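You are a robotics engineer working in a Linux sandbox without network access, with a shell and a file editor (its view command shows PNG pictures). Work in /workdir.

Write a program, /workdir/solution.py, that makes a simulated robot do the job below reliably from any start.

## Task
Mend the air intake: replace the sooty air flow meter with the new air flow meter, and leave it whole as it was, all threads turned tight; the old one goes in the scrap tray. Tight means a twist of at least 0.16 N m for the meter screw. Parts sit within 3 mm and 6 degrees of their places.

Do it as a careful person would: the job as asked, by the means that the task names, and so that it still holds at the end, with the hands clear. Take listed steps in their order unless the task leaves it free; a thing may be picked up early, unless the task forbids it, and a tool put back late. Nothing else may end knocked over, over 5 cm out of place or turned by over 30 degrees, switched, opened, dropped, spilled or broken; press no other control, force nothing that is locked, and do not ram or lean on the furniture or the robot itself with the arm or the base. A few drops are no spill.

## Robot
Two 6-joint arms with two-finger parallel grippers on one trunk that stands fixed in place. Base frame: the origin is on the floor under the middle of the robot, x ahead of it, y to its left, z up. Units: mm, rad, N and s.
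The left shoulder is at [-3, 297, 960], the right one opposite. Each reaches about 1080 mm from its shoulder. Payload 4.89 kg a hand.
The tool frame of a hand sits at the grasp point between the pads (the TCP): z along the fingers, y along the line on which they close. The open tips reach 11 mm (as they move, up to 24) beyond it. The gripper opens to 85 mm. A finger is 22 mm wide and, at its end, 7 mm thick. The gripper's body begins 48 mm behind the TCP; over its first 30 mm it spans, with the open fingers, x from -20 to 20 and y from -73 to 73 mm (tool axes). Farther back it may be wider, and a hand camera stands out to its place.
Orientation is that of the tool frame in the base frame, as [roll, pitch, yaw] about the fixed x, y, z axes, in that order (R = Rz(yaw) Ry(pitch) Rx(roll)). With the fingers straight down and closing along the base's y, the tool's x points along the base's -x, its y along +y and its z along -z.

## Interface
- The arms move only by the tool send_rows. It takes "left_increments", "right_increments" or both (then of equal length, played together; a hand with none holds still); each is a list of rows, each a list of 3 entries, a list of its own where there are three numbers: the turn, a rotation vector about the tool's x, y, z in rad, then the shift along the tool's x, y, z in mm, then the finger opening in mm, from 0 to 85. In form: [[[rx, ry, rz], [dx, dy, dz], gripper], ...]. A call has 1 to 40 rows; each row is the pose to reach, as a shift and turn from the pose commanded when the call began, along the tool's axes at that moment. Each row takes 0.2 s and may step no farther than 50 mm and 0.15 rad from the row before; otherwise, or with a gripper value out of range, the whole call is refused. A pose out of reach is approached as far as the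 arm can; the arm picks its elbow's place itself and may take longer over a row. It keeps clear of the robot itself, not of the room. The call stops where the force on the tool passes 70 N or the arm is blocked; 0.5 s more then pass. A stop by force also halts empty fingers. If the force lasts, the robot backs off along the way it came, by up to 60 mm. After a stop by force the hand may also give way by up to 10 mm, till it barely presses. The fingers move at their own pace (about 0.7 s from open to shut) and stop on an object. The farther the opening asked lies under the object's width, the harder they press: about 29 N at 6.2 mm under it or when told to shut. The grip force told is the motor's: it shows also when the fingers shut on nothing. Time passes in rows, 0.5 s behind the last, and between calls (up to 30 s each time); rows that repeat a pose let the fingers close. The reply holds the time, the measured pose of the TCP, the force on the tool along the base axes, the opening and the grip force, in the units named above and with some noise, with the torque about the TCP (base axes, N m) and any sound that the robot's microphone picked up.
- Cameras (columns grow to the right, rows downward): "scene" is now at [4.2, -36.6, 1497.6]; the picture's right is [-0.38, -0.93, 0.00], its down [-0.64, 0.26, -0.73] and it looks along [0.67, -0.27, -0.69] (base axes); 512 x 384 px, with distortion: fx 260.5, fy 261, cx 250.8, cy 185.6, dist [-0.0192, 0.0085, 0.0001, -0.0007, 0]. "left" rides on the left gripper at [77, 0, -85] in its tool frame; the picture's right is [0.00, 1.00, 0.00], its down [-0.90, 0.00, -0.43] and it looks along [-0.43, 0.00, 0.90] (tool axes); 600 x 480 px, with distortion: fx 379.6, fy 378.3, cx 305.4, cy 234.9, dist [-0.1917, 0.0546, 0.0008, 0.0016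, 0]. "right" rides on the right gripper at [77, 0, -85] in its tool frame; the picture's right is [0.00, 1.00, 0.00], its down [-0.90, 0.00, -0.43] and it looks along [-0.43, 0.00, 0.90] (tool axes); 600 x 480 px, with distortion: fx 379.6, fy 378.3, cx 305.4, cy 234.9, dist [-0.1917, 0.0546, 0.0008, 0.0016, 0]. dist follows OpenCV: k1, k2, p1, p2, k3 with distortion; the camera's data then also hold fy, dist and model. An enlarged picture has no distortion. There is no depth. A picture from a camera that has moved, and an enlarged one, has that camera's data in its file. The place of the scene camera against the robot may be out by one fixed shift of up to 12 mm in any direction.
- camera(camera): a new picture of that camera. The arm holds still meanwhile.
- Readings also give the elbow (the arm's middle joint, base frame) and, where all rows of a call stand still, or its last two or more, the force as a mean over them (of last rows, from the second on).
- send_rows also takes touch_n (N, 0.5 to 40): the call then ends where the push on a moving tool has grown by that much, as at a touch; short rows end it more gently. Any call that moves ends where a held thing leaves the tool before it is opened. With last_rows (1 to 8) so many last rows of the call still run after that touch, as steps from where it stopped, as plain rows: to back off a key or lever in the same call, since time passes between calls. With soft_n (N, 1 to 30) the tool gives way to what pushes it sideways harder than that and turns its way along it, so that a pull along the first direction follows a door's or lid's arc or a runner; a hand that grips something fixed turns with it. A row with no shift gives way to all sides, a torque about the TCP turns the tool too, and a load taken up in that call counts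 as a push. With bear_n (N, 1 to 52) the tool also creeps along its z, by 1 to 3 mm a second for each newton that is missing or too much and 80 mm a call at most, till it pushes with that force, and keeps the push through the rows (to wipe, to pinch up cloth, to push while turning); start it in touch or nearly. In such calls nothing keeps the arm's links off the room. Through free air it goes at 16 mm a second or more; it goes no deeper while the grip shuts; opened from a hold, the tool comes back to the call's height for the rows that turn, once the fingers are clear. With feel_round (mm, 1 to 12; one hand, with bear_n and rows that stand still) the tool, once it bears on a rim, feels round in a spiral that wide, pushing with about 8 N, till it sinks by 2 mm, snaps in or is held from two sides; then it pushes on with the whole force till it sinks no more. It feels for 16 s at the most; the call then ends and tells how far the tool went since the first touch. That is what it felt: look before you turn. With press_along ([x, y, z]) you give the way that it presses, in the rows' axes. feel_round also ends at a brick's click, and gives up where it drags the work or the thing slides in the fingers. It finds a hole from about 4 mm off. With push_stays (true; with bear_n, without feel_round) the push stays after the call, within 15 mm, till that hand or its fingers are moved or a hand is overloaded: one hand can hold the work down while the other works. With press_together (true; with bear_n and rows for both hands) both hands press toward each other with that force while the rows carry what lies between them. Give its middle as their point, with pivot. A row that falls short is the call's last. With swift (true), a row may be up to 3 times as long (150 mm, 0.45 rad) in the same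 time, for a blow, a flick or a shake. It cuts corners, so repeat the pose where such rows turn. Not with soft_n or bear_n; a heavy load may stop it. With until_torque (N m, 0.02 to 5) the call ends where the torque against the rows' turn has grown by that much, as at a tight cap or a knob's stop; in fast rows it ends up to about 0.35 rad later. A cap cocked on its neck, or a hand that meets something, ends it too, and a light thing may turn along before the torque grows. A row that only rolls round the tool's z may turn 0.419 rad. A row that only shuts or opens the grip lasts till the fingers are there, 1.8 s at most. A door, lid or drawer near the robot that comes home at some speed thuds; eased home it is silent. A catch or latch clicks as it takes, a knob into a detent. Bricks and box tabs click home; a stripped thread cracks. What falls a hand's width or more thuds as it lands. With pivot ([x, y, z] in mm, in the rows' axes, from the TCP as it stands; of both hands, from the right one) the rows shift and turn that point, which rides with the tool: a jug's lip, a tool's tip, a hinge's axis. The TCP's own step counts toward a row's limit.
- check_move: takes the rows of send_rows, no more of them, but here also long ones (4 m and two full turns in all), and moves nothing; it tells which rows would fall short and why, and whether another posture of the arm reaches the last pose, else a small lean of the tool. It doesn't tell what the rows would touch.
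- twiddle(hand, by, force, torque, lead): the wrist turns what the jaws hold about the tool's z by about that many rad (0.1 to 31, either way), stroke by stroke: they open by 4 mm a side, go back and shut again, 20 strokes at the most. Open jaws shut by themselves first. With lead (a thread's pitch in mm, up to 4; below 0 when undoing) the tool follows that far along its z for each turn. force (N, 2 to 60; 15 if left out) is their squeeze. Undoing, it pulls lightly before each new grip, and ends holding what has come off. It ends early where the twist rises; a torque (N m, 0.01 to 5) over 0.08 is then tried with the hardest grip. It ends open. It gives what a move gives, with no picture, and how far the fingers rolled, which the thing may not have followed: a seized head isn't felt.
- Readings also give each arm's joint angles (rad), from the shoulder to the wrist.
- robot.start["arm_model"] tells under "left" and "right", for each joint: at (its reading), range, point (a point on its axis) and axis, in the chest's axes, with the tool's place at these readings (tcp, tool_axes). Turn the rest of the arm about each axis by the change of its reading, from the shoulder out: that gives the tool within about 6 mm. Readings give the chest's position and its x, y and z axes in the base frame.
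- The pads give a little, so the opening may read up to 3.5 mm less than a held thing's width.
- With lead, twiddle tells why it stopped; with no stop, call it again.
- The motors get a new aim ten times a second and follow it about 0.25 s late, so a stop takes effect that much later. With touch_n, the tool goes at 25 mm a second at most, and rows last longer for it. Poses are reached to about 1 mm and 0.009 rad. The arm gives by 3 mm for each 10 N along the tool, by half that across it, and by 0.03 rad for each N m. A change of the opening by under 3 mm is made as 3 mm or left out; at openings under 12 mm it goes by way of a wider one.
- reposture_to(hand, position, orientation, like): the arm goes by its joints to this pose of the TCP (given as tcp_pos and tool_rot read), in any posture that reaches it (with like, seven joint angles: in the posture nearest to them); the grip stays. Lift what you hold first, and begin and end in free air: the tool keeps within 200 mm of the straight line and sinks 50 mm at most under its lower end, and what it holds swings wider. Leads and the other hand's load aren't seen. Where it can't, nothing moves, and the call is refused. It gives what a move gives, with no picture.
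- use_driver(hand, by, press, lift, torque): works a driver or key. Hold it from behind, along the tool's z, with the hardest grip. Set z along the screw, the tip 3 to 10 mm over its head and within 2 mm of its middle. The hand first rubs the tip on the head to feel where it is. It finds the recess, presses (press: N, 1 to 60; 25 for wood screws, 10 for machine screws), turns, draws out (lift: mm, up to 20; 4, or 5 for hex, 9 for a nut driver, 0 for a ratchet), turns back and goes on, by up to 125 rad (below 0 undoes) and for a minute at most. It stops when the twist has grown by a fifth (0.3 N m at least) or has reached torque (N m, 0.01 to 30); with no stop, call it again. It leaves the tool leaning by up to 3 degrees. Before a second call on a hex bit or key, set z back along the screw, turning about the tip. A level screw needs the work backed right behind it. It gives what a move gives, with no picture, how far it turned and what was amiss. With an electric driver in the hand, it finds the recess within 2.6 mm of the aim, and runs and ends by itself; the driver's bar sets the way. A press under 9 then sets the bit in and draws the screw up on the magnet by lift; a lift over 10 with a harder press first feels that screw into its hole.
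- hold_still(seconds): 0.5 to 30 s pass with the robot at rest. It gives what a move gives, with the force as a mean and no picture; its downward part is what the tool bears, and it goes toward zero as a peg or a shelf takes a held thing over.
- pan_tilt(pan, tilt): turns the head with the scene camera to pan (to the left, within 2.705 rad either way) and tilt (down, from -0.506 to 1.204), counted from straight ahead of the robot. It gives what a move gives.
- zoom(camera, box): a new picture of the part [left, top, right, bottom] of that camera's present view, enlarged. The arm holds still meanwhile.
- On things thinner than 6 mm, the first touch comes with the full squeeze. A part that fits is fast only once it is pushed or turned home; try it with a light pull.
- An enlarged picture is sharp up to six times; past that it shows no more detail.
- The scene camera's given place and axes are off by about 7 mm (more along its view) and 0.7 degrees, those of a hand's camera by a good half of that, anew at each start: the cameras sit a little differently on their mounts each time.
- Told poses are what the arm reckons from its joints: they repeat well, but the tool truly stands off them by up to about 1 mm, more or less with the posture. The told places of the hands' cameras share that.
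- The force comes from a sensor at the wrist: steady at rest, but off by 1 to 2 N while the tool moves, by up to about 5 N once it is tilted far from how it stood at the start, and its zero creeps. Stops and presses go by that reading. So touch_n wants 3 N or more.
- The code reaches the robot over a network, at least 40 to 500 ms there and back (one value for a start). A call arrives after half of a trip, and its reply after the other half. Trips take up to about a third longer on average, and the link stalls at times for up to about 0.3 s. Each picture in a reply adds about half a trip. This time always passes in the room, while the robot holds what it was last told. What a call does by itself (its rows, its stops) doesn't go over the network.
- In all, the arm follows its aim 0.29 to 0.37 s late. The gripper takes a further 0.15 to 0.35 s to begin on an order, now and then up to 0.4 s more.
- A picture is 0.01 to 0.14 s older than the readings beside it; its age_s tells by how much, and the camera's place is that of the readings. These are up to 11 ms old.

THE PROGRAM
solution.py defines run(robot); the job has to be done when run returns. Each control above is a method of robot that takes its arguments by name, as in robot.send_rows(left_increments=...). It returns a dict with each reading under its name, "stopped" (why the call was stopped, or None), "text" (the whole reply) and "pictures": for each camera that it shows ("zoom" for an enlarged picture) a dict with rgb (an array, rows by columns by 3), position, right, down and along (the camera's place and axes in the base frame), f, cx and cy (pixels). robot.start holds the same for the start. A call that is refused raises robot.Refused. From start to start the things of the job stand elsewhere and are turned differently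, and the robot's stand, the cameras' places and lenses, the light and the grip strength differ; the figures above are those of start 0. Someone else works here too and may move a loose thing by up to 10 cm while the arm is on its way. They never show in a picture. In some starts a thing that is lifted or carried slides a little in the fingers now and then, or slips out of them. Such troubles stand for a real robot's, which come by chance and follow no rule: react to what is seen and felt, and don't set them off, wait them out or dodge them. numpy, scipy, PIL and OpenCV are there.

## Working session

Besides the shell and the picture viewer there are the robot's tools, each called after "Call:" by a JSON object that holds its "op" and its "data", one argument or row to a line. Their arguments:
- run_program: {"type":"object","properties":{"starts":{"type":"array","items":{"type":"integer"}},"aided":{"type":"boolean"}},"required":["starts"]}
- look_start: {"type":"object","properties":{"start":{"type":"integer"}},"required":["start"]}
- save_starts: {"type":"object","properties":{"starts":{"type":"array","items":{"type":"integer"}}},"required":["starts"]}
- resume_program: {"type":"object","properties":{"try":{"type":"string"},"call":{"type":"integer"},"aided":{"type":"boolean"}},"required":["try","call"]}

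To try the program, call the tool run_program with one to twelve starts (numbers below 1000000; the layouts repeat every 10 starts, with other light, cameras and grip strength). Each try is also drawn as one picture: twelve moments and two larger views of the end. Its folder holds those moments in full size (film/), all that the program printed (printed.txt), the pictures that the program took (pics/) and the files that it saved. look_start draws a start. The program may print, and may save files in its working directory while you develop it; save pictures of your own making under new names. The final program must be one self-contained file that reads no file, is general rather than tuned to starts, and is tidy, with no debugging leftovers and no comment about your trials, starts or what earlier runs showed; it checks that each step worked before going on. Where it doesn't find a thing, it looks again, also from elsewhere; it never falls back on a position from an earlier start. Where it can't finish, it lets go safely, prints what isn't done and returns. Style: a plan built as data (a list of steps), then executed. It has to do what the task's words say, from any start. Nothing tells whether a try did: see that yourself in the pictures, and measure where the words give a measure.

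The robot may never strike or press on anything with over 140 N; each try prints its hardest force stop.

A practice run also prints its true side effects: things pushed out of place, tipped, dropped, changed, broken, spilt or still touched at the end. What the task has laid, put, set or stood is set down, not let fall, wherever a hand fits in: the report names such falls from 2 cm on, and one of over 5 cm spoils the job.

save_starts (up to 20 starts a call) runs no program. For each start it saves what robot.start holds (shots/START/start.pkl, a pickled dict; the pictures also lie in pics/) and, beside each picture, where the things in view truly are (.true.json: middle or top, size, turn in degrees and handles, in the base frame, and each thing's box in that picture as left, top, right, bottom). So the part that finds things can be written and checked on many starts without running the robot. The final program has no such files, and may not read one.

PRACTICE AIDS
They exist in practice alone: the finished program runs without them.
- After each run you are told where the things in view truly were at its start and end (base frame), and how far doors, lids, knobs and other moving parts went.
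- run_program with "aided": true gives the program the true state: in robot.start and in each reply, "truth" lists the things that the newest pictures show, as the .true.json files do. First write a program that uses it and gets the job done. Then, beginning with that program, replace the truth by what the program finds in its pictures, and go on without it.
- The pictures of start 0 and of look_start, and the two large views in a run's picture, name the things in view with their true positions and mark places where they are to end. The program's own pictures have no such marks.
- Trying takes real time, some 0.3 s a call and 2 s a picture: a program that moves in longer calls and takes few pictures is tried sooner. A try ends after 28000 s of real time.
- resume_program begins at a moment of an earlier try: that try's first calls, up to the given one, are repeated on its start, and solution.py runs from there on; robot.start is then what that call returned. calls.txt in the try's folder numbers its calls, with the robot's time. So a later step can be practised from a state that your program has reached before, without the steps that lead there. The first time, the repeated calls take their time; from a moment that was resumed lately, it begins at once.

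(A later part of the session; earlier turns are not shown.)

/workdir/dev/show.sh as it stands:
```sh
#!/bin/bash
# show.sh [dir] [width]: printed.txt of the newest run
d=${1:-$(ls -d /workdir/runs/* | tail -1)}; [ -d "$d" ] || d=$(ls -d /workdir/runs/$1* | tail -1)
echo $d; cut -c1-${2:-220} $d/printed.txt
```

```bash
cd /workdir/dev; cat p62_driver.py p64_screws.py p90_plan.py
```

```text
    # ---- the driver: the rack is reached only with leaning fingers, so the left hand takes it in between

    def choose_depot(self):
        """Choose where the left hand is to hold the driver by its blade: over bare bench beside the work,
        well inside the bench's edges."""
        left, stand = self.left, self.room["stand"].p
        aside = stand + 240.0 * unit(flat(stand - self.room["intake"].p))
        options = []
        for spot in self.sight.free_spots(70.0, aside, 35.0):
            over = [Pose(spot + 170.0 * UP, facing(yaw)) for yaw in (-1.5, 0.0, 1.5)]
            cramped = max(0.0, 70.0 - min(self.room.clearance(self.right, tool, 40.0, ("left arm",)) for tool in over))
            cost = np.linalg.norm(spot - aside) / 400.0 + (cramped - min(self.sight.inside_edges(spot), 240.0)) / 150.0
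            for yaw in np.radians([-45, -60, -75, -90, -30]) if np.linalg.norm(spot - stand) > 210.0 else ():
                depot, axes = Pose(spot + 65.0 * UP, rz(yaw - math.pi / 2)), facing(yaw, math.radians(65))
                tool = Pose(depot(37.0 * UP) - 8.0 * axes[:, 2], axes)
                q = left.chain.posture(tool)
                if q is not None and self.room.clearance(left, tool, 40.0, ("left arm",)) > 18.0:
                    slack = np.minimum(q - left.chain.range[:, 0], left.chain.range[:, 1] - q).min()
                    options.append((cost - min(slack, 0.45), depot, tool))
        if not options:
            raise Trouble("there is no room to pass the driver from hand to hand")
        _, self.depot, self.left_post = min(options, key=lambda option: option[0])

    def move_left(self, goal, opening=40.0):
        self.room.remove("left arm")
        try:
            self.room.travel(self.left, goal, opening)
        finally:
            self.room.put_arm(self.left)

    def park_left(self):
        self.move_left(self.sight.parking(self.left))

    def ready_left(self):
        """Bring the open left hand to its post."""
        if np.linalg.norm(self.left.tool.p - self.left_post.p) > 3.0:
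            if np.linalg.norm(flat(self.right.tool.p - self.depot.p)) < 330.0:
                self.sight.park(self.right)
            self.move_left(self.left_post)
        if self.left.width < 35.0:
            self.left.grip(40.0)
            self.room.put_arm(self.left)

    def align_driver(self, place):
        """Bring the driver to a pose close by, however it has slid in the fingers on the way."""
        self.sight.follow_driver()
        self.room.travel(self.right, self.tool_for(place))

    def pass_driver(self, then=None):
        """Pass the driver from the right hand to the left, turned so that a given grasp can follow.
        Returns False if the hands cannot meet as it is held."""
        left, right = self.left, self.right
        if not right.load.shows_handle:
            return False
        self.ready_left()
        places = spun(self.depot, 6)
        if then:
            places = [place for place in places if self.fits_hand(place @ then.tool, then.width + 14.0, "driver")
                      and self.awkward(place @ then.tool) < lean_of(then.tool) ** 2 + 0.06] or places
        place = self.place_for_load(places, 1.7) or self.place_for_load(spun(self.depot, 6), 1.7)
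        if place is None:
            return False
        self.room.travel(right, self.tool_for(place.moved(85.0 * UP)))
        self.align_driver(place.moved(65.0 * UP))
        if right.feel(self.tool_for(place), 6.0, 5.0) > 2.0:
            raise Trouble("the driver met the left fingers")
        if not 3.5 < left.grip(0.0) < 8.0:
            left.grip(40.0)
            raise Trouble("the left fingers did not close on the driver's blade")
        left.load = Load("driver", DRIVER, left.tool.inverse() @ place, left.width)
        self.room.put_arm(left)
        self.let_go()
        return True

    def take_from_left(self, grasp):
        self.take("driver", grasp)
        self.left.load = None
        self.left.grip(40.0)
        self.room.put_arm(self.left)
        self.lift()

    def pick_up_driver(self):
        """Find the driver and lift it with the right hand; the left makes way for one that lies on the bench."""
        pose = self.sight.find_loose("driver")
        self.driver_yaw = pose.yaw if self.driver_yaw is None else self.driver_yaw
        handle, left_arm = pose(HANDLE_MIDDLE * UP), self.room.things["left arm"]
        if handle[2] < self.sight.level + 50.0 and left_arm.distance(handle + np.outer([0, 90, 180], UP)).min() < 200.0:
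            self.sight.park(self.right)
            self.park_left()
        self.pick_up("driver", RACK_GRASPS if pose.tilt < 0.5 else LYING_GRASPS, spun(self.depot, 6), 1.7)

    def fetch_driver(self, then=None):
        """Get the driver into the left hand, from wherever it is."""
        if self.left.load:
            self.left.rest()
            return
        for _ in range(3):
            if not self.right.load:
                self.pick_up_driver()
            if self.pass_driver(then):
                return
            self.lay_handier()
        raise Trouble("the driver cannot be passed to the left hand")

    def wield_driver(self):
        """Get the driver into the right hand, along its fingers."""
        arm = self.right
        if arm.load and arm.load.shows_handle:
            self.inspect_load()
            if drives_well(arm.load.in_hand, arm.width) and arm.load.in_hand.p[2] < 110.0:
                return
        self.fetch_driver()
        pose = self.sight.find_near("driver")
        grasps = [grasp for grasp in driver_grasps([0.0]) if grasp.cost == 0.0]
        grasps = [grasp for grasp in grasps if abs((pose @ grasp.tool).R[:, 1] @ self.depot.R[:, 1]) > 0.85]
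        self.take_from_left(self.choose_grasp("driver", pose, (grasps, [pose])))
        self.inspect_load()

    def rack_place(self):
        return Pose(self.room["rack"]((RACK_TOP - RACK_DEPTH) * UP), rz(self.driver_yaw))

    def return_driver(self):
        """Stand the driver in its rack, turned as it was."""
        if self.driver_yaw is None:
            return
        if "rack" not in self.room:
            self.sight.find_standing("rack")
        for _ in range(3):
            home = self.rack_place()
            if not self.right.load and not self.left.load:
                pose = self.sight.find_near("driver")
                if pose.tilt < 0.1 and np.linalg.norm(pose.p - home.p) < 6.0:
                    return
            self.fetch_driver(self.choose_grasp("driver", home, (RACK_GRASPS, [home])))
            self.sight.find_standing("rack")
            pose = self.sight.find_near("driver")
            self.take_from_left(self.choose_grasp("driver", pose, *((RACK_GRASPS, spun(self.rack_place(), n)) for n in (1, 12))))
            place = self.bring_over("rack", lambda: [self.rack_place()], RACK_DEPTH + 35.0) \
                or self.bring_over("rack", lambda: spun(self.rack_place(), 12), RACK_DEPTH + 35.0)
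            if place:
                self.align_driver(place.moved((RACK_DEPTH + 16.0) * UP))
                self.lower(place, 14.0)
        raise Trouble("the driver does not stand in its rack")

    # ---- the screws

    def over_screw(self, head, sense, height):
        """The upright tool pose with the driver's tip over a screw, wound up for a stroke."""
        arm = self.right
        tool = Pose(head + 110.0 * UP, facing(yaw_of(head - arm.base)))
        q = arm.chain.posture(tool)
        axes = tool.R @ rz(-sense * STROKE / 2 - arm.chain.roll_sign * q[5])
        return Pose(head + height * UP - axes @ arm.load.in_hand.p, axes)

    def roll_rows(self, angles, start=Pose(np.zeros(3))):
        """Rows that roll the tool about the driver's tip, from a pose given in the tool's axes."""
        tip = self.right.load.in_hand.p
        poses = [start @ Pose(tip - rz(angle) @ tip, rz(angle)) for angle in angles]
        return [(turn_of(pose.R), pose.p) for pose in poses]

    def stroke(self, head, angle, rows, torque):
        """Press the driver's tip into a screw and turn it; notes and returns how high the head then stands."""
        arm = self.right
        shift = (head + 1.0 * UP - (arm.aim @ arm.load.in_hand).p) @ arm.aim.R
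        angles = np.r_[0.0, 0.0, np.linspace(0.0, angle, rows + 1), angle, angle]
        arm.send(self.roll_rows(angles, Pose(shift)), bear_n=10.0, until_torque=torque)
        head[2] = (arm.tool @ arm.load.in_hand).p[2] + RECESS
        return head[2] - self.room["intake"].p[2]

    def wind_back(self, sense):
        """Draw the driver out of the recess, set it upright, turn it back for the next stroke and look at it."""
        arm = self.right
        angle = -sense * STROKE / 2 - arm.roll
        angles = np.linspace(0.0, angle, math.ceil(abs(angle) / 0.4) + 1)
        tip, upright = arm.load.in_hand.p, turn(np.cross(UP, -UP @ arm.aim.R))
        arm.send(self.roll_rows([0.0], Pose(-6.0 * UP)) + self.roll_rows([0.0], Pose(-12.0 * UP))
                 + self.roll_rows(angles, Pose(tip - upright @ tip - 12.0 * UP, upright)))
        self.check_driver()

    def check_driver(self):
        if not (self.sight.follow_driver() and drives_well(self.right.load.in_hand, self.right.width)):
            raise Trouble("the driver has shifted in the fingers")

    def draw_out(self):
        """Ease the twist, under which the tip would stick, and lift the driver off the screw."""
        arm = self.right
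        for _ in range(3):
            for _ in range(6):
                if arm.load and abs(arm.moment[2]) > 0.09:
                    arm.send(self.roll_rows([-math.copysign(0.03, arm.moment[2])] * 3))
            if arm.feel(arm.aim.moved(30.0 * UP), 22.0, 3.0) < 20.0:
                return
        raise Trouble("the driver sticks in the screw")

    def set_driver(self, k, sense):
        """Bring the driver's tip close over a screw in the intake; returns the place of its head."""
        if self.heads[k] is None:
            self.heads[k] = self.sight.see_screw(self.room["intake"], k)
        if self.heads[k] is None:
            raise Trouble("the screw is not to be seen")
        self.wield_driver()
        self.room.travel(self.right, self.over_screw(self.heads[k], sense, 35.0))
        self.check_driver()
        self.right.go(self.over_screw(self.heads[k], sense, 5.0), step=8.0)
        return self.heads[k]

    def undo_screw(self, k):
        """Turn a screw of the old meter till it rises no more."""
        arm = self.right
        head, heights = self.set_driver(k, -1), []
        try:
            while len(heights) < 16:
                heights.append(self.stroke(head, -STROKE, 12, 0.55))
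                high, stays = heights[-1] > SCREW_FREE - 2.5, len(heights) > 2 and heights[-1] - heights[-2] < 0.25
                if high and (arm.stopped or len(heights) > 8 and (stays or heights[-1] - heights[0] > 4.0)):
                    return
                if high and stays and abs(heights[-1] - heights[-3]) < 0.4:
                    return
                if arm.stopped or heights[-1] < max(heights + [SCREW_TIGHT]) - 2.5:
                    break
                if stays and len(heights) > 3 and heights[-1] - heights[-4] < 0.3:
                    break
                self.wind_back(-1)
            self.heads[k] = None
            raise Trouble("the driver does not turn the screw out")
        finally:
            self.draw_out()

    def take_screw(self, head, k):
        """Lift a loose screw out of an ear of the old meter; returns whether it came."""
        arm, outward = self.right, math.copysign(1.0, EARS[k][0])
        grasp = grasp_at([3.5 * outward, 0, -7.3], -UP, [0, -outward, 0], SCREW_HEAD)
        tool = Pose(head, self.room["intake"].R) @ grasp.tool
        self.room.travel(arm, tool.backed(25.0), 20.0)
        if arm.feel(tool, 5.0, 2.0) > 1.5:
            raise Trouble("the fingers met something on the way to the screw")
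        miss = (tool.inverse() @ arm.tool).p
        if abs(arm.grip(0.0) - SCREW_HEAD) > 2.0:
            raise Trouble("the fingers did not close on the screw's head")
        arm.load = Load("screw", SCREW, grasp.tool.inverse().moved(-miss * [1, 0, 1]), arm.width)
        if arm.feel(arm.aim.moved(25.0 * UP), 15.0, 2.5) < 6.0:
            return True
        arm.load = None
        arm.grip(20.0)
        arm.go(arm.aim.backed(30.0), step=8.0)
        return False

    def insert_screw(self, meter, k):
        """Stand the held screw in an ear of a meter; it can only be off its place along the pads."""
        arm = self.right
        places = [Pose(meter(EARS[k] + SCREW_LENGTH * UP), rz(meter.yaw + swing)) for swing in (0.0, 0.15, -0.15, 0.3, -0.3)]
        tools = [tool for tool in map(self.tool_for, places) if arm.chain.posture(tool) is not None]
        if not tools:
            raise Trouble("the hand does not reach the ear")
        self.room.travel(arm, tools[0].moved(25.0 * UP))
        for along in (0.0, 1.2, -1.2, 2.4, -2.4):
            tool = tools[0] @ Pose([along, 0.0, 0.0])
            arm.go(tool.moved(10.0 * UP), step=8.0)
            if arm.feel(tool, 3.0, 1.0) < 3.5:
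                arm.load = None
                arm.grip(20.0)
                return arm.go(arm.aim.backed(30.0), step=8.0)
            arm.go(arm.aim.moved(4.0 * UP), step=4.0)
        raise Trouble("the screw does not go into the ear")

    def move_screw(self, k):
        """Move a loose screw from its ear of the old meter to the same ear of the new one."""
        arm = self.right
        for _ in range(3):
            if arm.load and arm.load.name == "screw":
                self.sight.find_near("new meter")
            else:
                self.fetch_driver()
                self.stand_new_meter()
                head = self.heads[k] = self.sight.see_screw(self.room["intake"], k)
                if head is None:
                    break
                if not self.take_screw(head, k):
                    self.undo_screw(k)
                    continue
            self.insert_screw(self.room["new meter"], k)
            break
        if self.sight.see_screw(self.room["new meter"], k) is None:
            raise Trouble("the screw does not stand in the new meter's ear")

    def drive_screw(self, k):
        """Turn a screw of the new meter down, and then tight."""
        arm = self.right
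        head = self.set_driver(k, 1)
        heights = [head[2] - self.room["intake"].p[2]]
        try:
            while len(heights) < 18:
                heights.append(self.stroke(head, STROKE, 14 if heights[-1] > SCREW_TIGHT + 2.6 else 35, 0.14))
                if heights[-1] < min(heights[-2], SCREW_FREE) - 3.5:
                    break
                if (arm.stopped or arm.moment[2] > 0.08) and self.tighten():
                    if heights[-1] < SCREW_TIGHT + 2.8:
                        return
                    break
                if len(heights) > 5 and abs(heights[-1] - heights[-5]) < 0.4:
                    break
                self.wind_back(1)
            self.heads[k] = None
            raise Trouble("the driver does not turn the screw down")
        finally:
            self.draw_out()

    def tighten(self):
        """Turn on in small steps till the twist is well over what is asked; gives up if it stays low."""
        arm, twists = self.right, []
        while arm.roll < 2.97 and (len(twists) < 5 or twists[-1] > 0.08):
            arm.send(self.roll_rows([0.025 if twists and twists[-1] > 0.12 else 0.05] * 4), bear_n=10.0)
            twists.append(arm.moment[2])
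            if twists[-1] > 2.0 * TIGHT or sum(twists[-4:]) > 4 * 1.5 * TIGHT:
                return True
        return False


# ---------------------------------------------------------------- the plan

ATTEMPTS = 10
PLAN = [
    ("look over the bench", Job.survey),
    ("calibrate the hand's camera", Job.calibrate),
    ("find the old meter in the intake", Job.find_seat),
    ("stand the new meter in the meter stand", Job.stand_new_meter),
    ("choose where to pass the driver", Job.choose_depot),
    ("bring the left hand there", Job.ready_left),
    ("fetch the driver", Job.fetch_driver),
    ("undo the first screw", Job.undo_screw, 0),
    ("undo the second screw", Job.undo_screw, 1),
    ("move the first screw to the new meter", Job.move_screw, 0),
    ("move the second screw to the new meter", Job.move_screw, 1),
    ("lay the old meter in the scrap tray", Job.scrap_old_meter),
    ("push the new meter home", Job.fit_new_meter),
    ("drive the first screw tight", Job.drive_screw, 0),
    ("drive the second screw tight", Job.drive_screw, 1),
    ("stand the driver in its rack", Job.return_driver),
    ("take the hands clear", Job.clear_hands),
]
GIVE_UP = [("set down what is held", Job.set_down)] + PLAN[-2:]


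def carry_out(job, title, step, *arguments):
    """Do one step, again after a trouble; returns whether it worked."""
    for attempt in range(ATTEMPTS):
        try:
            if attempt:
                job.recover()
            step(job, *arguments)
            return True
        except Exception as trouble:
            print(f"{title}: {trouble}")
            if isinstance(trouble, Slipped):
                job.lose(trouble.name, trouble.pose)
    return False


def run(robot):
    job = Job(robot)
    for number, step in enumerate(PLAN):
        if not carry_out(job, *step):
            tidied = [step for step in GIVE_UP if carry_out(job, *step)]
            print("Not done: " + "; ".join(step[0] for step in PLAN[number:] if step not in tidied) + ".")
            return
    print("Done.")
```

```bash
cd /workdir/dev; cat xdev.py build.py brief.sh lib.py
```

```text
# ======== dev hooks ========
import pickle, time, sys, os, traceback
np.set_printoptions(suppress=True, precision=2, linewidth=170)
Pose.__repr__ = lambda s: f"P({s.p} y{math.degrees(s.yaw):.1f} t{math.degrees(s.tilt):.1f})"
DEV = dict(calls=0, clock=0.0, truth={}, depth=0)
def say(*a): print(f"[{DEV['calls']:4d} {DEV['clock']:6.1f}]" + "  " * DEV['depth'], *a)
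def brief(x):
    if isinstance(x, (View, Arm, Job)): return type(x).__name__[0]
    if isinstance(x, Grasp): return f"G(w{x.width} z{x.tool.R[:,2]} y{x.tool.R[:,1]})"
    if isinstance(x, (list, tuple)): return "[" + ", ".join(brief(y) for y in x[:4]) + (f"..{len(x)}" if len(x) > 4 else "") + "]"
    if isinstance(x, (float, np.floating)): return f"{x:.2f}"
    return str(x).replace("\n", "")
class Spy:
    def __init__(s, robot): s.r = robot; s.start = robot.start; s.Refused = robot.Refused; s.note(robot.start)
    def note(s, r):
        DEV['clock'] = r.get('clock', DEV['clock']); DEV['reply'] = r
        tr = r.get('truth') or []
        for n in {t['name'] for t in tr}: DEV['truth'][n] = [t for t in tr if t['name'] == n]
    def __getattr__(s, name):
        if name.startswith('__'): raise AttributeError(name)
        f = getattr(s.r, name)
        def g(**k):
            DEV['calls'] += 1
            r = f(**k); s.note(r)
            if r.get('stopped'): say('   stop:', str(r['stopped'])[:160])
            for line in r.get('text', '').splitlines():
                if any(w in line.lower() for w in ('sound', 'thud', 'crack', 'click', 'heard')): say('   SOUND:', line[:200])
            return r
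        return g
def trace(owner, name, after=None, args=True):
    f = getattr(owner, name) if isinstance(owner, type) else globals()[name]
    def g(*a, **k):
        DEV['depth'] += 1; t0 = time.process_time()
        try: r = f(*a, **k)
        except Trouble as e:
            DEV['depth'] -= 1; say(name, 'RAISED', e); raise
        DEV['depth'] -= 1
        say(name, brief([x for x in a if not isinstance(x, (Job, Sight, Room, Arm))]) if args else '', '->', brief(r), after(*a) if after else '', f'cpu {time.process_time()-t0:.1f}' if time.process_time() - t0 > 1 else '')
        return r
    if isinstance(owner, type): setattr(owner, name, g)
    else: globals()[name] = g
def armstate(a): return f"{a.side[0]} p={a.tool.p} f={a.force} m={a.moment} w={a.width} q5={a.q[5]:.2f}"
def tr(name): return [(t.get('centre'), t.get('yaw'), t.get('tilt')) for t in DEV['truth'].get(name, [])]
for n in ('find_standing', 'find_holes', 'see_screw', 'find_seat', 'find_loose', 'find_near', 'still_there', 'inspect_meter', 'still_stands', 'tray_holds_meter', 'inspect_driver', 'see_handle'):
    if hasattr(Sight, n): trace(Sight, n)
trace(Sight, 'calibrate', lambda s: f"mount {np.degrees(s.eye.mount[:3])} {s.eye.mount[3:]} " + str({k: v.pose for k, v in s.room.things.items()}))
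trace(Sight, 'survey', lambda s: str({k: v.pose for k, v in s.room.things.items()}))
trace(Arm, 'feel', lambda a, *x: armstate(a)); trace(Arm, 'grip', lambda a, *x: armstate(a))
for n in ('nudge', 'choose_push', 'take', 'let_go', 'lay_handier', 'recover', 'pass_driver', 'take_screw', 'insert_screw'): trace(Job, n)
trace(Job, 'choose_depot', lambda j: f"{j.depot}")
for n in ('choose_grasp', 'place_for_load'): trace(Job, n, args=False)
for n in ('stroke', 'tighten'): trace(Job, n, lambda j, *a: armstate(j.right))
_fit = Sight.fit
def fit_(s, views, name, *a, **k):
    r = _fit(s, views, name, *a, **k); DEV.setdefault('shares', []).append(round(float(r[1]), 2)); return r
Sight.fit = fit_
for n in ('find_loose', 'find_near', 'still_there'):
    def mk(f):
        def g(*a, **k):
            DEV['shares'] = []
            try: return f(*a, **k)
            finally: say('     shares', DEV['shares'])
        return g
    setattr(Sight, n, mk(getattr(Sight, n)))
_print = print
def print(*a):
    e = sys.exc_info()[1]
    if e is not None and not isinstance(e, Trouble) and not getattr(e, 'shown', 0): e.shown = 1; _print(traceback.format_exc())
    _print(*a)
def freeze(job):
    def enc(o):
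        if isinstance(o, Spy): return ('SPY',)
        if isinstance(o, (Grasp, Kind)): return ('NT', type(o).__name__, [enc(x) for x in o])
        if type(o).__name__ in globals() and isinstance(globals()[type(o).__name__], type) and hasattr(o, '__dict__'):
            if id(o) in seen: return ('REF', id(o))
            seen.add(id(o)); return ('OBJ', type(o).__name__, id(o), {k: enc(v) for k, v in o.__dict__.items() if k != 'logs'})
        if isinstance(o, dict): return ('D', {k: enc(v) for k, v in o.items()})
        if isinstance(o, list): return ('L', [enc(v) for v in o])
        if isinstance(o, tuple): return ('T', [enc(v) for v in o])
        return ('V', o)
    seen = set(); return enc(job)
def thaw(e, spy):
    refs = {}
    def dec(e):
        if e[0] == 'SPY': return spy
        if e[0] == 'NT': return globals()[e[1]](*[dec(x) for x in e[2]])
        if e[0] == 'REF': return refs[e[1]]
        if e[0] == 'OBJ':
            o = refs[e[2]] = object.__new__(globals()[e[1]])
            for k, v in e[3].items(): o.__dict__[k] = dec(v)
            if e[1] == 'Room': o.__dict__.setdefault('failures', [])
            return o
        if e[0] == 'D': return {k: dec(v) for k, v in e[1].items()}
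        if e[0] == 'L': return [dec(v) for v in e[1]]
        if e[0] == 'T': return tuple(dec(v) for v in e[1])
        return e[1]
    return dec(e)
def run(robot):
    spy = Spy(robot); first = 0
    if RESUME:
        import base64, zlib
        first, DEV['calls'], e = pickle.loads(zlib.decompress(base64.b64decode(RESUME))); job = thaw(e, spy)
    else: job = Job(spy)
    for number, (title, *step) in enumerate(PLAN):
        if number < first: continue
        pickle.dump((number, DEV['calls'], freeze(job)), open(f'state{number}.pkl', 'wb'))
        if number == STOP: break
        say(f'==== {number} {title}')
        if not carry_out(job, title, *step):
            say('FAILED', title); break
    else:
        pickle.dump((len(PLAN), DEV['calls'], freeze(job)), open(f'state{len(PLAN)}.pkl', 'wb'))
    if 'extra' in globals(): extra(job)
    say('end'); _print('.' * int(globals().get('PAD', 1700)))
_reaches = Arm.reaches
def reaches_(s, goals):
    r = _reaches(s, goals)
    if not r: say('check_move', r, goals[-1], DEV['reply'].get('text', '')[:300])
    return r
Arm.reaches = reaches_
_arrives = Arm.arrives
def arrives_(s, goals, *a, **k):
    r = _arrives(s, goals, *a, **k)
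    if not r: say('FELL SHORT', goals[-1], 'at', s.tool, DEV['reply'].get('text', '')[:500].replace('\n', ' | '))
    return r
Arm.arrives = arrives_
"""build.py final | dev [stop=N] [from=runs/xxx:N] [extra=file]"""
import sys, glob, base64, zlib, pickle
src=''.join(open(f).read() for f in sorted(glob.glob('/workdir/dev/p[0-9][0-9]_*.py')))
if sys.argv[1]=='dev':
    o=dict(a.split('=') for a in sys.argv[2:]); res=None
    if 'from' in o:
        d,n=o['from'].split(':'); b=open(f'/workdir/runs/{d}/state{n}.pkl','rb').read(); res=base64.b64encode(zlib.compress(b)).decode(); print('resume', d, 'at call',pickle.loads(b)[1])
    src+=open('/workdir/dev/xdev.py').read()+f"\nATTEMPTS = {o.get('att',1)}\nSTOP = {o.get('stop',99)}\n"+(open('/workdir/dev/'+o['extra']).read() if 'extra' in o else '')+f"\nRESUME = {res!r}\n"
compile(src,'solution.py','exec'); open('/workdir/solution.py','w').write(src); print(len(src.splitlines()),'lines')
#!/bin/bash
/workdir/dev/show.sh "$1" 260 | grep -v "check_move\|shares\|feel \|grip \|stop:\|let_go\|still_there.*True\|place_for_load\|choose_grasp\|\.\.\.\.\." | sed -e 's/stroke \[\[[^]]*\], //' -e 's/see_screw \[P([^)]*), /see_screw /' | cut -c1-${2:-150}
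import glob
exec(''.join(open('/workdir/dev/'+f).read() for f in sorted(x.split('/')[-1] for x in glob.glob('/workdir/dev/p[0-9][0-9]_*.py'))))
import pickle, json, time
np.set_printoptions(suppress=True, precision=3, linewidth=160)
def loadpic(path):
    from PIL import Image
    d=json.load(open(path.replace('.png','.json'))); d['rgb']=np.array(Image.open(path).convert('RGB')); return d
def sheet(ims, cols, w=400, out='/workdir/pics/m.png'):
    ims=[cv2.cvtColor(m,cv2.COLOR_GRAY2RGB) if m.ndim==2 else m for m in ims]
    ims=[cv2.resize(m,(w,int(m.shape[0]*w/m.shape[1])),interpolation=cv2.INTER_AREA if m.shape[1]>w else cv2.INTER_CUBIC) for m in ims]
    h=max(m.shape[0] for m in ims); W=np.zeros((h*((len(ims)+cols-1)//cols),w*min(cols,len(ims)),3),np.uint8)
    for i,m in enumerate(ims): W[(i//cols)*h:(i//cols)*h+m.shape[0],(i%cols)*w:(i%cols+1)*w]=m
    cv2.imwrite(out,W[...,::-1])
def draw(im, view, pts, col=(255,255,0), r=0):
    for q in view.project(np.asarray(pts).reshape(-1,3)):
        if np.all(np.abs(q)<5000): cv2.circle(im,(int(q[0]*8),int(q[1]*8)),max(6,r*8),col,-1 if r==0 else 1,cv2.LINE_AA,3)
def ring(c,r,n=60):
    a=np.linspace(0,2*np.pi,n); return np.asarray(c)+r*np.stack([np.cos(a),np.sin(a),0*a],-1)
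def data(s): return pickle.load(open(f'/workdir/runs/014_start{s}/data.pkl','rb'))
def wire(im, view, parts, pose, col=(255,255,0)):
    for part in parts:
        h=cv2.convexHull(np.round(np.clip(view.project(pose(part)),-4000,4000)*8).astype(np.int32)); cv2.polylines(im,[h],True,col,1,cv2.LINE_AA,3)
class NoRobot:
    class Refused(Exception): pass
def thaw(path):
    refs = {}
    def dec(e):
        if e[0] == 'SPY': return NoRobot()
        if e[0] == 'NT': return globals()[e[1]](*[dec(x) for x in e[2]])
        if e[0] == 'REF': return refs[e[1]]
        if e[0] == 'OBJ':
            o = refs[e[2]] = object.__new__(globals()[e[1]])
            for k, v in e[3].items(): o.__dict__[k] = dec(v)
            if e[1] == 'Room': o.__dict__.setdefault('failures', [])
            return o
        if e[0] == 'D': return {k: dec(v) for k, v in e[1].items()}
        if e[0] == 'L': return [dec(v) for v in e[1]]
        if e[0] == 'T': return tuple(dec(v) for v in e[1])
        return e[1]
    return dec(pickle.load(open('/workdir/runs/'+path,'rb'))[2])
Pose.__repr__ = lambda s: f"P({s.p} y{math.degrees(s.yaw):.1f} t{math.degrees(s.tilt):.1f})"
def handview(job, path, width=85.0):
    d=loadpic('/workdir/runs/'+path); eye=job.sight.eye
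    v=View(d, eye.mount); v.load=[]
    if 'right' in path or 'wide' in d:
        tool=Pose(v.told_p, v.told_R) @ eye.in_tool.inverse(); v.hand=hand_parts(tool,width)[:2]
    else: v.hand=[]
    return v
def triples(path='/workdir/dev/triples.pkl'):
    for tag,V,things,P in pickle.load(open(path,'rb')):
        views=[]
        for d in V: v=object.__new__(View); v.__dict__.update(d); views.append(v)
        room=Room()
        for k,(p,R) in things.items(): room.put(k,Pose(p,R),BENCH if k=='bench' else None)
        s=object.__new__(Sight); s.room=room
        yield tag,views,s,Pose(*P)
```

```bash
cd /workdir/dev; for s in 80 84 86 88; do echo == $s; grep -v "^\[" ../runs/043_start$s/printed.txt | grep -v "^\.\.\." | uniq -c | cut -c1-160; done; python3 build.py dev att=10 stop=8 from=043_start80:6
```

```text
== 80
      1 fetch the driver: the driver slipped out of the fingers
      9 fetch the driver: the hand cannot get at the driver
      1 
== 84
      1 stand the new meter in the meter stand: the hand cannot get at the new meter
      1 stand the new meter in the meter stand: the new meter slipped out of the fingers
      1 stand the new meter in the meter stand: the hand cannot get at the new meter
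      1 stand the driver in its rack: the driver slipped out of the fingers
      1 stand the driver in its rack: the right arm finds no way to [1042. -324.  940.]
      1 stand the driver in its rack: the right arm finds no way to [1042. -324.  941.]
      1 stand the driver in its rack: the right arm finds no way to [1042. -324.  940.]
      1 stand the driver in its rack: the right arm finds no way to [1043. -324.  940.]
      1 stand the driver in its rack: the right arm finds no way to [1043. -323.  940.]
      1 stand the driver in its rack: the right arm finds no way to [1042. -324.  940.]
      1 stand the driver in its rack: the right arm finds no way to [1043. -324.  940.]
      1 stand the driver in its rack: the right arm finds no way to [1042. -324.  940.]
      1 stand the driver in its rack: the right arm finds no way to [1043. -323.  940.]
      1 
== 86
      1 undo the first screw: the driver slipped out of the fingers
      1 lay the old meter in the scrap tray: the old meter slipped out of the fingers
      1 lay the old meter in the scrap tray: the hand can neither take nor push the old meter
      1 
== 88
      1 undo the first screw: the driver slipped out of the fingers
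      9 undo the first screw: the hand cannot get at the driver
      1 
resume 043_start80 at call 74
2501 lines
```

Call:
{"op": "resume_program", "data": {
  "try": "043_start80",
  "call": 74
}}

```text
start 80: the program ran to its end; ended at 296 s after 102 calls; force stops 0; side effects: meter driver is still touched; picture: runs/044_start80/film.png
truly, at the start (base frame, mm): new air flow meter middle [630.0, -183.0, 777.0], turned 97.0 degrees; meter screw middle [799.0, -248.0, 837.0], turned -45.0 degrees; meter screw middle [822.0, -294.0, 837.0], turned -45.0 degrees; sooty air flow meter middle [816.0, -265.0, 822.0], turned -45.0 degrees; scrap tray top [926.0, -513.0, 744.0], turned -47.0 degrees; meter stand middle [615.0, -119.0, 765.0], turned -34.0 degrees; leaflet middle [929.0, -25.0, 873.0], turned -29.0 degrees
truly, at the end (base frame, mm): new air flow meter middle [591.0, -152.0, 777.0], turned 120.0 degrees; meter screw middle [799.0, -247.0, 842.0], turned -132.0 degrees; meter screw middle [822.0, -294.0, 837.0], turned -45.0 degrees; sooty air flow meter middle [816.0, -265.0, 822.0], turned -45.0 degrees; scrap tray top [926.0, -513.0, 744.0], turned -47.0 degrees; green screwdriver middle [798.0, -247.0, 935.0], turned 138.0 degrees; meter stand middle [615.0, -119.0, 765.0], turned -34.0 degrees; leaflet middle [929.0, -25.0, 873.0], turned -29.0 degrees; tool stand middle [1025.0, -416.0, 770.0], turned -26.0 degrees; scrap tray middle [926.0, -513.0, 752.0], turned -47.0 degrees
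[ 169  276.3] stroke [[ 799.06 -247.93  851.26], -4.71, 12, 0.55] -> 15.98 r p=[ 797.9 -246.1  945.9] f=[-0.7  0.1  9.5] m=[-0.03  0.19 -0.01] w=26.8 q5=-2.36 
[ 171  280.0] see_handle [] -> P([ 1.81 -0.38 98.24] y0.1 t179.3)  
[ 172  284.8] stroke [[ 799.06 -247.93  851.76], -4.71, 12, 0.55] -> 16.48 r p=[ 797.6 -246.   946.4] f=[-0.3  0.5 10.7] m=[-0.02  0.26 -0.01] w=26.8 q5=-2.35 
[ 174  288.5] see_handle [] -> P([ 1.52 -0.18 98.28] y-0.0 t179.5)  
[ 175  293.2] stroke [[ 799.06 -247.93  851.75], -4.71, 12, 0.55] -> 16.47 r p=[ 798.  -246.5  946.4] f=[0.8 0.2 8.9] m=[ 0.    0.24 -0.01] w=26.8 q5=-2.36 
[ 176  296.0] feel [P([ 797.62 -246.03  973.73] y-41.5 t179.9), 22.00, 3.00] -> 1.93 r p=[ 797.2 -246.2  971.8] f=[1.1 0.7 0.3] m=[-0.1   0.15 -0.03] w=26.8 q5=-2.36 
[ 176  296.0] end
.................................................................................................................................................................................................................................................................................................................................................................................................................................................................................................................................................................................................................................................................................................................................................................................................................................................................................................................................................................................................................................................................................................................................................................................................................................................................................................................................................................................................................................................................................................................................................................................................................................................................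...................................................................................................
```

```bash
cd /workdir/dev; ./brief.sh 044 170 | head -60
```

```text
/workdir/runs/044_start80
[  74  107.4] ==== 6 fetch the driver
[  83  116.3] find_loose [driver] -> P([1033.36 -398.62  745.6 ] y-24.6 t0.1)  cpu 2.3
[  88  127.1] take [driver, G(w27.0 z[ 0.34 -0.   -0.94] y[0. 1. 0.])] -> None  
[  90  131.3] see_handle [] -> P([32.27 -0.82 98.77] y-179.9 t160.3)  
[  92  137.5]      SOUND: heard: thud
[  92  137.5] pass_driver RAISED the driver slipped out of the fingers
fetch the driver: the driver slipped out of the fingers
[  93  139.6]      SOUND: heard: thud
[  94  140.9] recover [] -> None  
[ 109  157.3] find_loose [driver] -> P([742.54  86.9  755.25] y-157.9 t90.5)  cpu 2.6
[ 114  167.9] take [driver, G(w30.5 z[-0.84 -0.48 -0.26] y[ 0.5  -0.87  0.  ])] -> None  
[ 116  172.1] see_handle [] -> P([99.13  0.05 42.62] y64.5 t105.8)  
[ 119  176.4]   see_handle [] -> P([98.87 -0.35 41.32] y65.7 t105.1)  
[ 125  185.9] pass_driver [None] -> True  
[ 125  185.9] ==== 7 undo the first screw
[ 134  196.2] find_near [driver] -> P([425.62  31.31 806.92] y-179.8 t0.6)  
[ 139  205.4] take [driver, G(w27.0 z[-0.  0. -1.] y[-0. -1.  0.])] -> None  
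[ 142  211.2] see_handle [] -> P([ 1.93  0.15 99.14] y0.2 t179.3)  
[ 145  213.7]   see_handle [] -> P([ 1.87 -0.02 98.8 ] y0.2 t179.4)  
[ 146  213.7] inspect_driver [] -> [P([ 2.2   0.28 98.8 ] y0.2 t179.4), 0.98]  
[ 149  218.8] see_handle [] -> P([ 2.03  0.11 98.24] y0.1 t179.3)  
[ 151  225.5] -4.71, 12, 0.55] -> 11.63 r p=[ 797.8 -246.4  942.3] f=[ 1.2 -0.9  8.7] m=[-0.06  0.02 -0.02] w=26.8 q5=-2.35 
[ 153  229.2] see_handle [] -> P([ 1.97 -0.1  98.59] y0.1 t179.3)  
[ 154  234.0] -4.71, 12, 0.55] -> 12.32 r p=[ 798.4 -246.5  943. ] f=[-0.4 -0.3  8.3] m=[ 0.    0.28 -0.02] w=26.8 q5=-2.36 
[ 156  237.7] see_handle [] -> P([ 1.72 -0.41 98.13] y0.1 t179.4)  
[ 157  242.4] -4.71, 12, 0.55] -> 12.82 r p=[ 798.2 -246.1  943.5] f=[ 0.1 -0.5 10.8] m=[ 0.    0.33 -0.03] w=26.8 q5=-2.36 
[ 159  246.2] see_handle [] -> P([ 1.86 -0.43 98.41] y0.1 t179.3)  
[ 160  250.9] -4.71, 12, 0.55] -> 13.45 r p=[ 797.5 -245.8  944.1] f=[ 0.8 -1.3  9. ] m=[-0.08 -0.04  0.02] w=26.8 q5=-2.35 
[ 162  254.6] see_handle [] -> P([ 1.5  -0.19 98.06] y0.1 t179.5)  
[ 163  259.4] -4.71, 12, 0.55] -> 14.66 r p=[ 798.2 -246.4  944.6] f=[ 0.5 -1.1 11.4] m=[ 0.11  0.03 -0.01] w=26.8 q5=-2.36 
[ 165  263.1] see_handle [] -> P([ 1.71 -0.64 98.57] y0.1 t179.4)  
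[ 166  267.9] -4.71, 12, 0.55] -> 15.37 r p=[ 797.6 -246.   945.3] f=[ 1.5 -0.6 10.2] m=[-0.03  0.09 -0.02] w=26.8 q5=-2.35 
[ 168  271.6] see_handle [] -> P([ 2.12 -0.28 98.54] y0.1 t179.2)  
[ 169  276.3] -4.71, 12, 0.55] -> 15.98 r p=[ 797.9 -246.1  945.9] f=[-0.7  0.1  9.5] m=[-0.03  0.19 -0.01] w=26.8 q5=-2.36 
[ 171  280.0] see_handle [] -> P([ 1.81 -0.38 98.24] y0.1 t179.3)  
[ 172  284.8] -4.71, 12, 0.55] -> 16.48 r p=[ 797.6 -246.   946.4] f=[-0.3  0.5 10.7] m=[-0.02  0.26 -0.01] w=26.8 q5=-2.35 
[ 174  288.5] see_handle [] -> P([ 1.52 -0.18 98.28] y-0.0 t179.5)  
[ 175  293.2] -4.71, 12, 0.55] -> 16.47 r p=[ 798.  -246.5  946.4] f=[0.8 0.2 8.9] m=[ 0.    0.24 -0.01] w=26.8 q5=-2.36 
[ 176  296.0] end
```

```bash
cd /workdir/dev; python3 build.py dev att=10 stop=12 from=043_start86:11
```

```text
resume 043_start86 at call 338
2501 lines
```

Call:
{"op": "resume_program", "data": {
  "try": "043_start86",
  "call": 338
}}

```text
start 86: the program ran to its end; ended at 631 s after 24 calls; force stops 0; side effects: meter driver is still touched; picture: runs/045_start86/film.png
truly, at the start (base frame, mm): new air flow meter middle [571.0, -18.0, 757.0], turned -1.0 degrees; meter screw middle [799.0, -248.0, 837.0], turned -45.0 degrees; meter screw middle [822.0, -294.0, 837.0], turned -45.0 degrees; sooty air flow meter middle [816.0, -265.0, 822.0], turned -45.0 degrees; scrap tray top [985.0, -486.0, 744.0], turned -10.0 degrees; meter stand middle [626.0, -110.0, 765.0], turned -45.0 degrees; leaflet middle [911.0, 22.0, 873.0], turned -35.0 degrees
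truly, at the end (base frame, mm): new air flow meter middle [602.0, -138.0, 777.0], turned -164.0 degrees; meter screw middle [626.0, -132.0, 798.0], turned 68.0 degrees; meter screw middle [574.0, -131.0, 798.0], turned 86.0 degrees; sooty air flow meter middle [995.0, -484.0, 758.0], turned 90.0 degrees; scrap tray top [985.0, -486.0, 744.0], turned -10.0 degrees; green screwdriver middle [446.0, 50.0, 868.0], turned 0.0 degrees; scrap tray middle [985.0, -486.0, 752.0], turned -10.0 degrees; meter stand middle [626.0, -110.0, 765.0], turned -45.0 degrees; tool stand middle [1031.0, -309.0, 770.0], turned -44.0 degrees
 find_standing [tray] -> P([ 985.57 -485.78  741.61] y-10.2 t0.0)  
[ 353  618.0] place_for_load  -> P([ 975.05 -485.28  768.53] y90.0 t68.3)  
[ 356  625.0]      stop: stopped in row 22 (right hand): the force on the tool changed by as much as was asked; the commanded pose now lies on the row's line, as far along as the tool g
[ 356  625.0] feel [P([ 946.81 -485.28  780.68] y180.0 t141.7), 5.00, 2.50] -> 13.73 r p=[ 947.1 -484.7  794.4] f=[ 1.2  0.1 -1.9] m=[-0.03 -0.03  0.02] w=27.6 q5=-0.21 
[ 357  626.8]   grip [42.10] -> 42.00 r p=[ 947.1 -484.8  794.3] f=[ 1.  -0.5 -1.2] m=[0.04 0.   0.06] w=42.0 q5=-0.21 
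[ 358  628.6] let_go [] -> None  
[ 361  630.8]   find_standing [tray] -> P([ 985.46 -486.15  741.61] y-10.3 t0.0)  
[ 362  630.8] tray_holds_meter [] -> True  
[ 362  630.8] end
....................................................................................................................................................................................................................................................................................................................................................................................................................................................................................................................................................................................................................................................................................................................................................................................................................................................................................................................................................................................................................................................................................................................................................................................................................................................................................................................................................................................................................................................................................................................................................................................................................................................................................................................................................................
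```

```bash
cd /workdir/dev; python3 build.py dev att=10
```

```text
2501 lines
```

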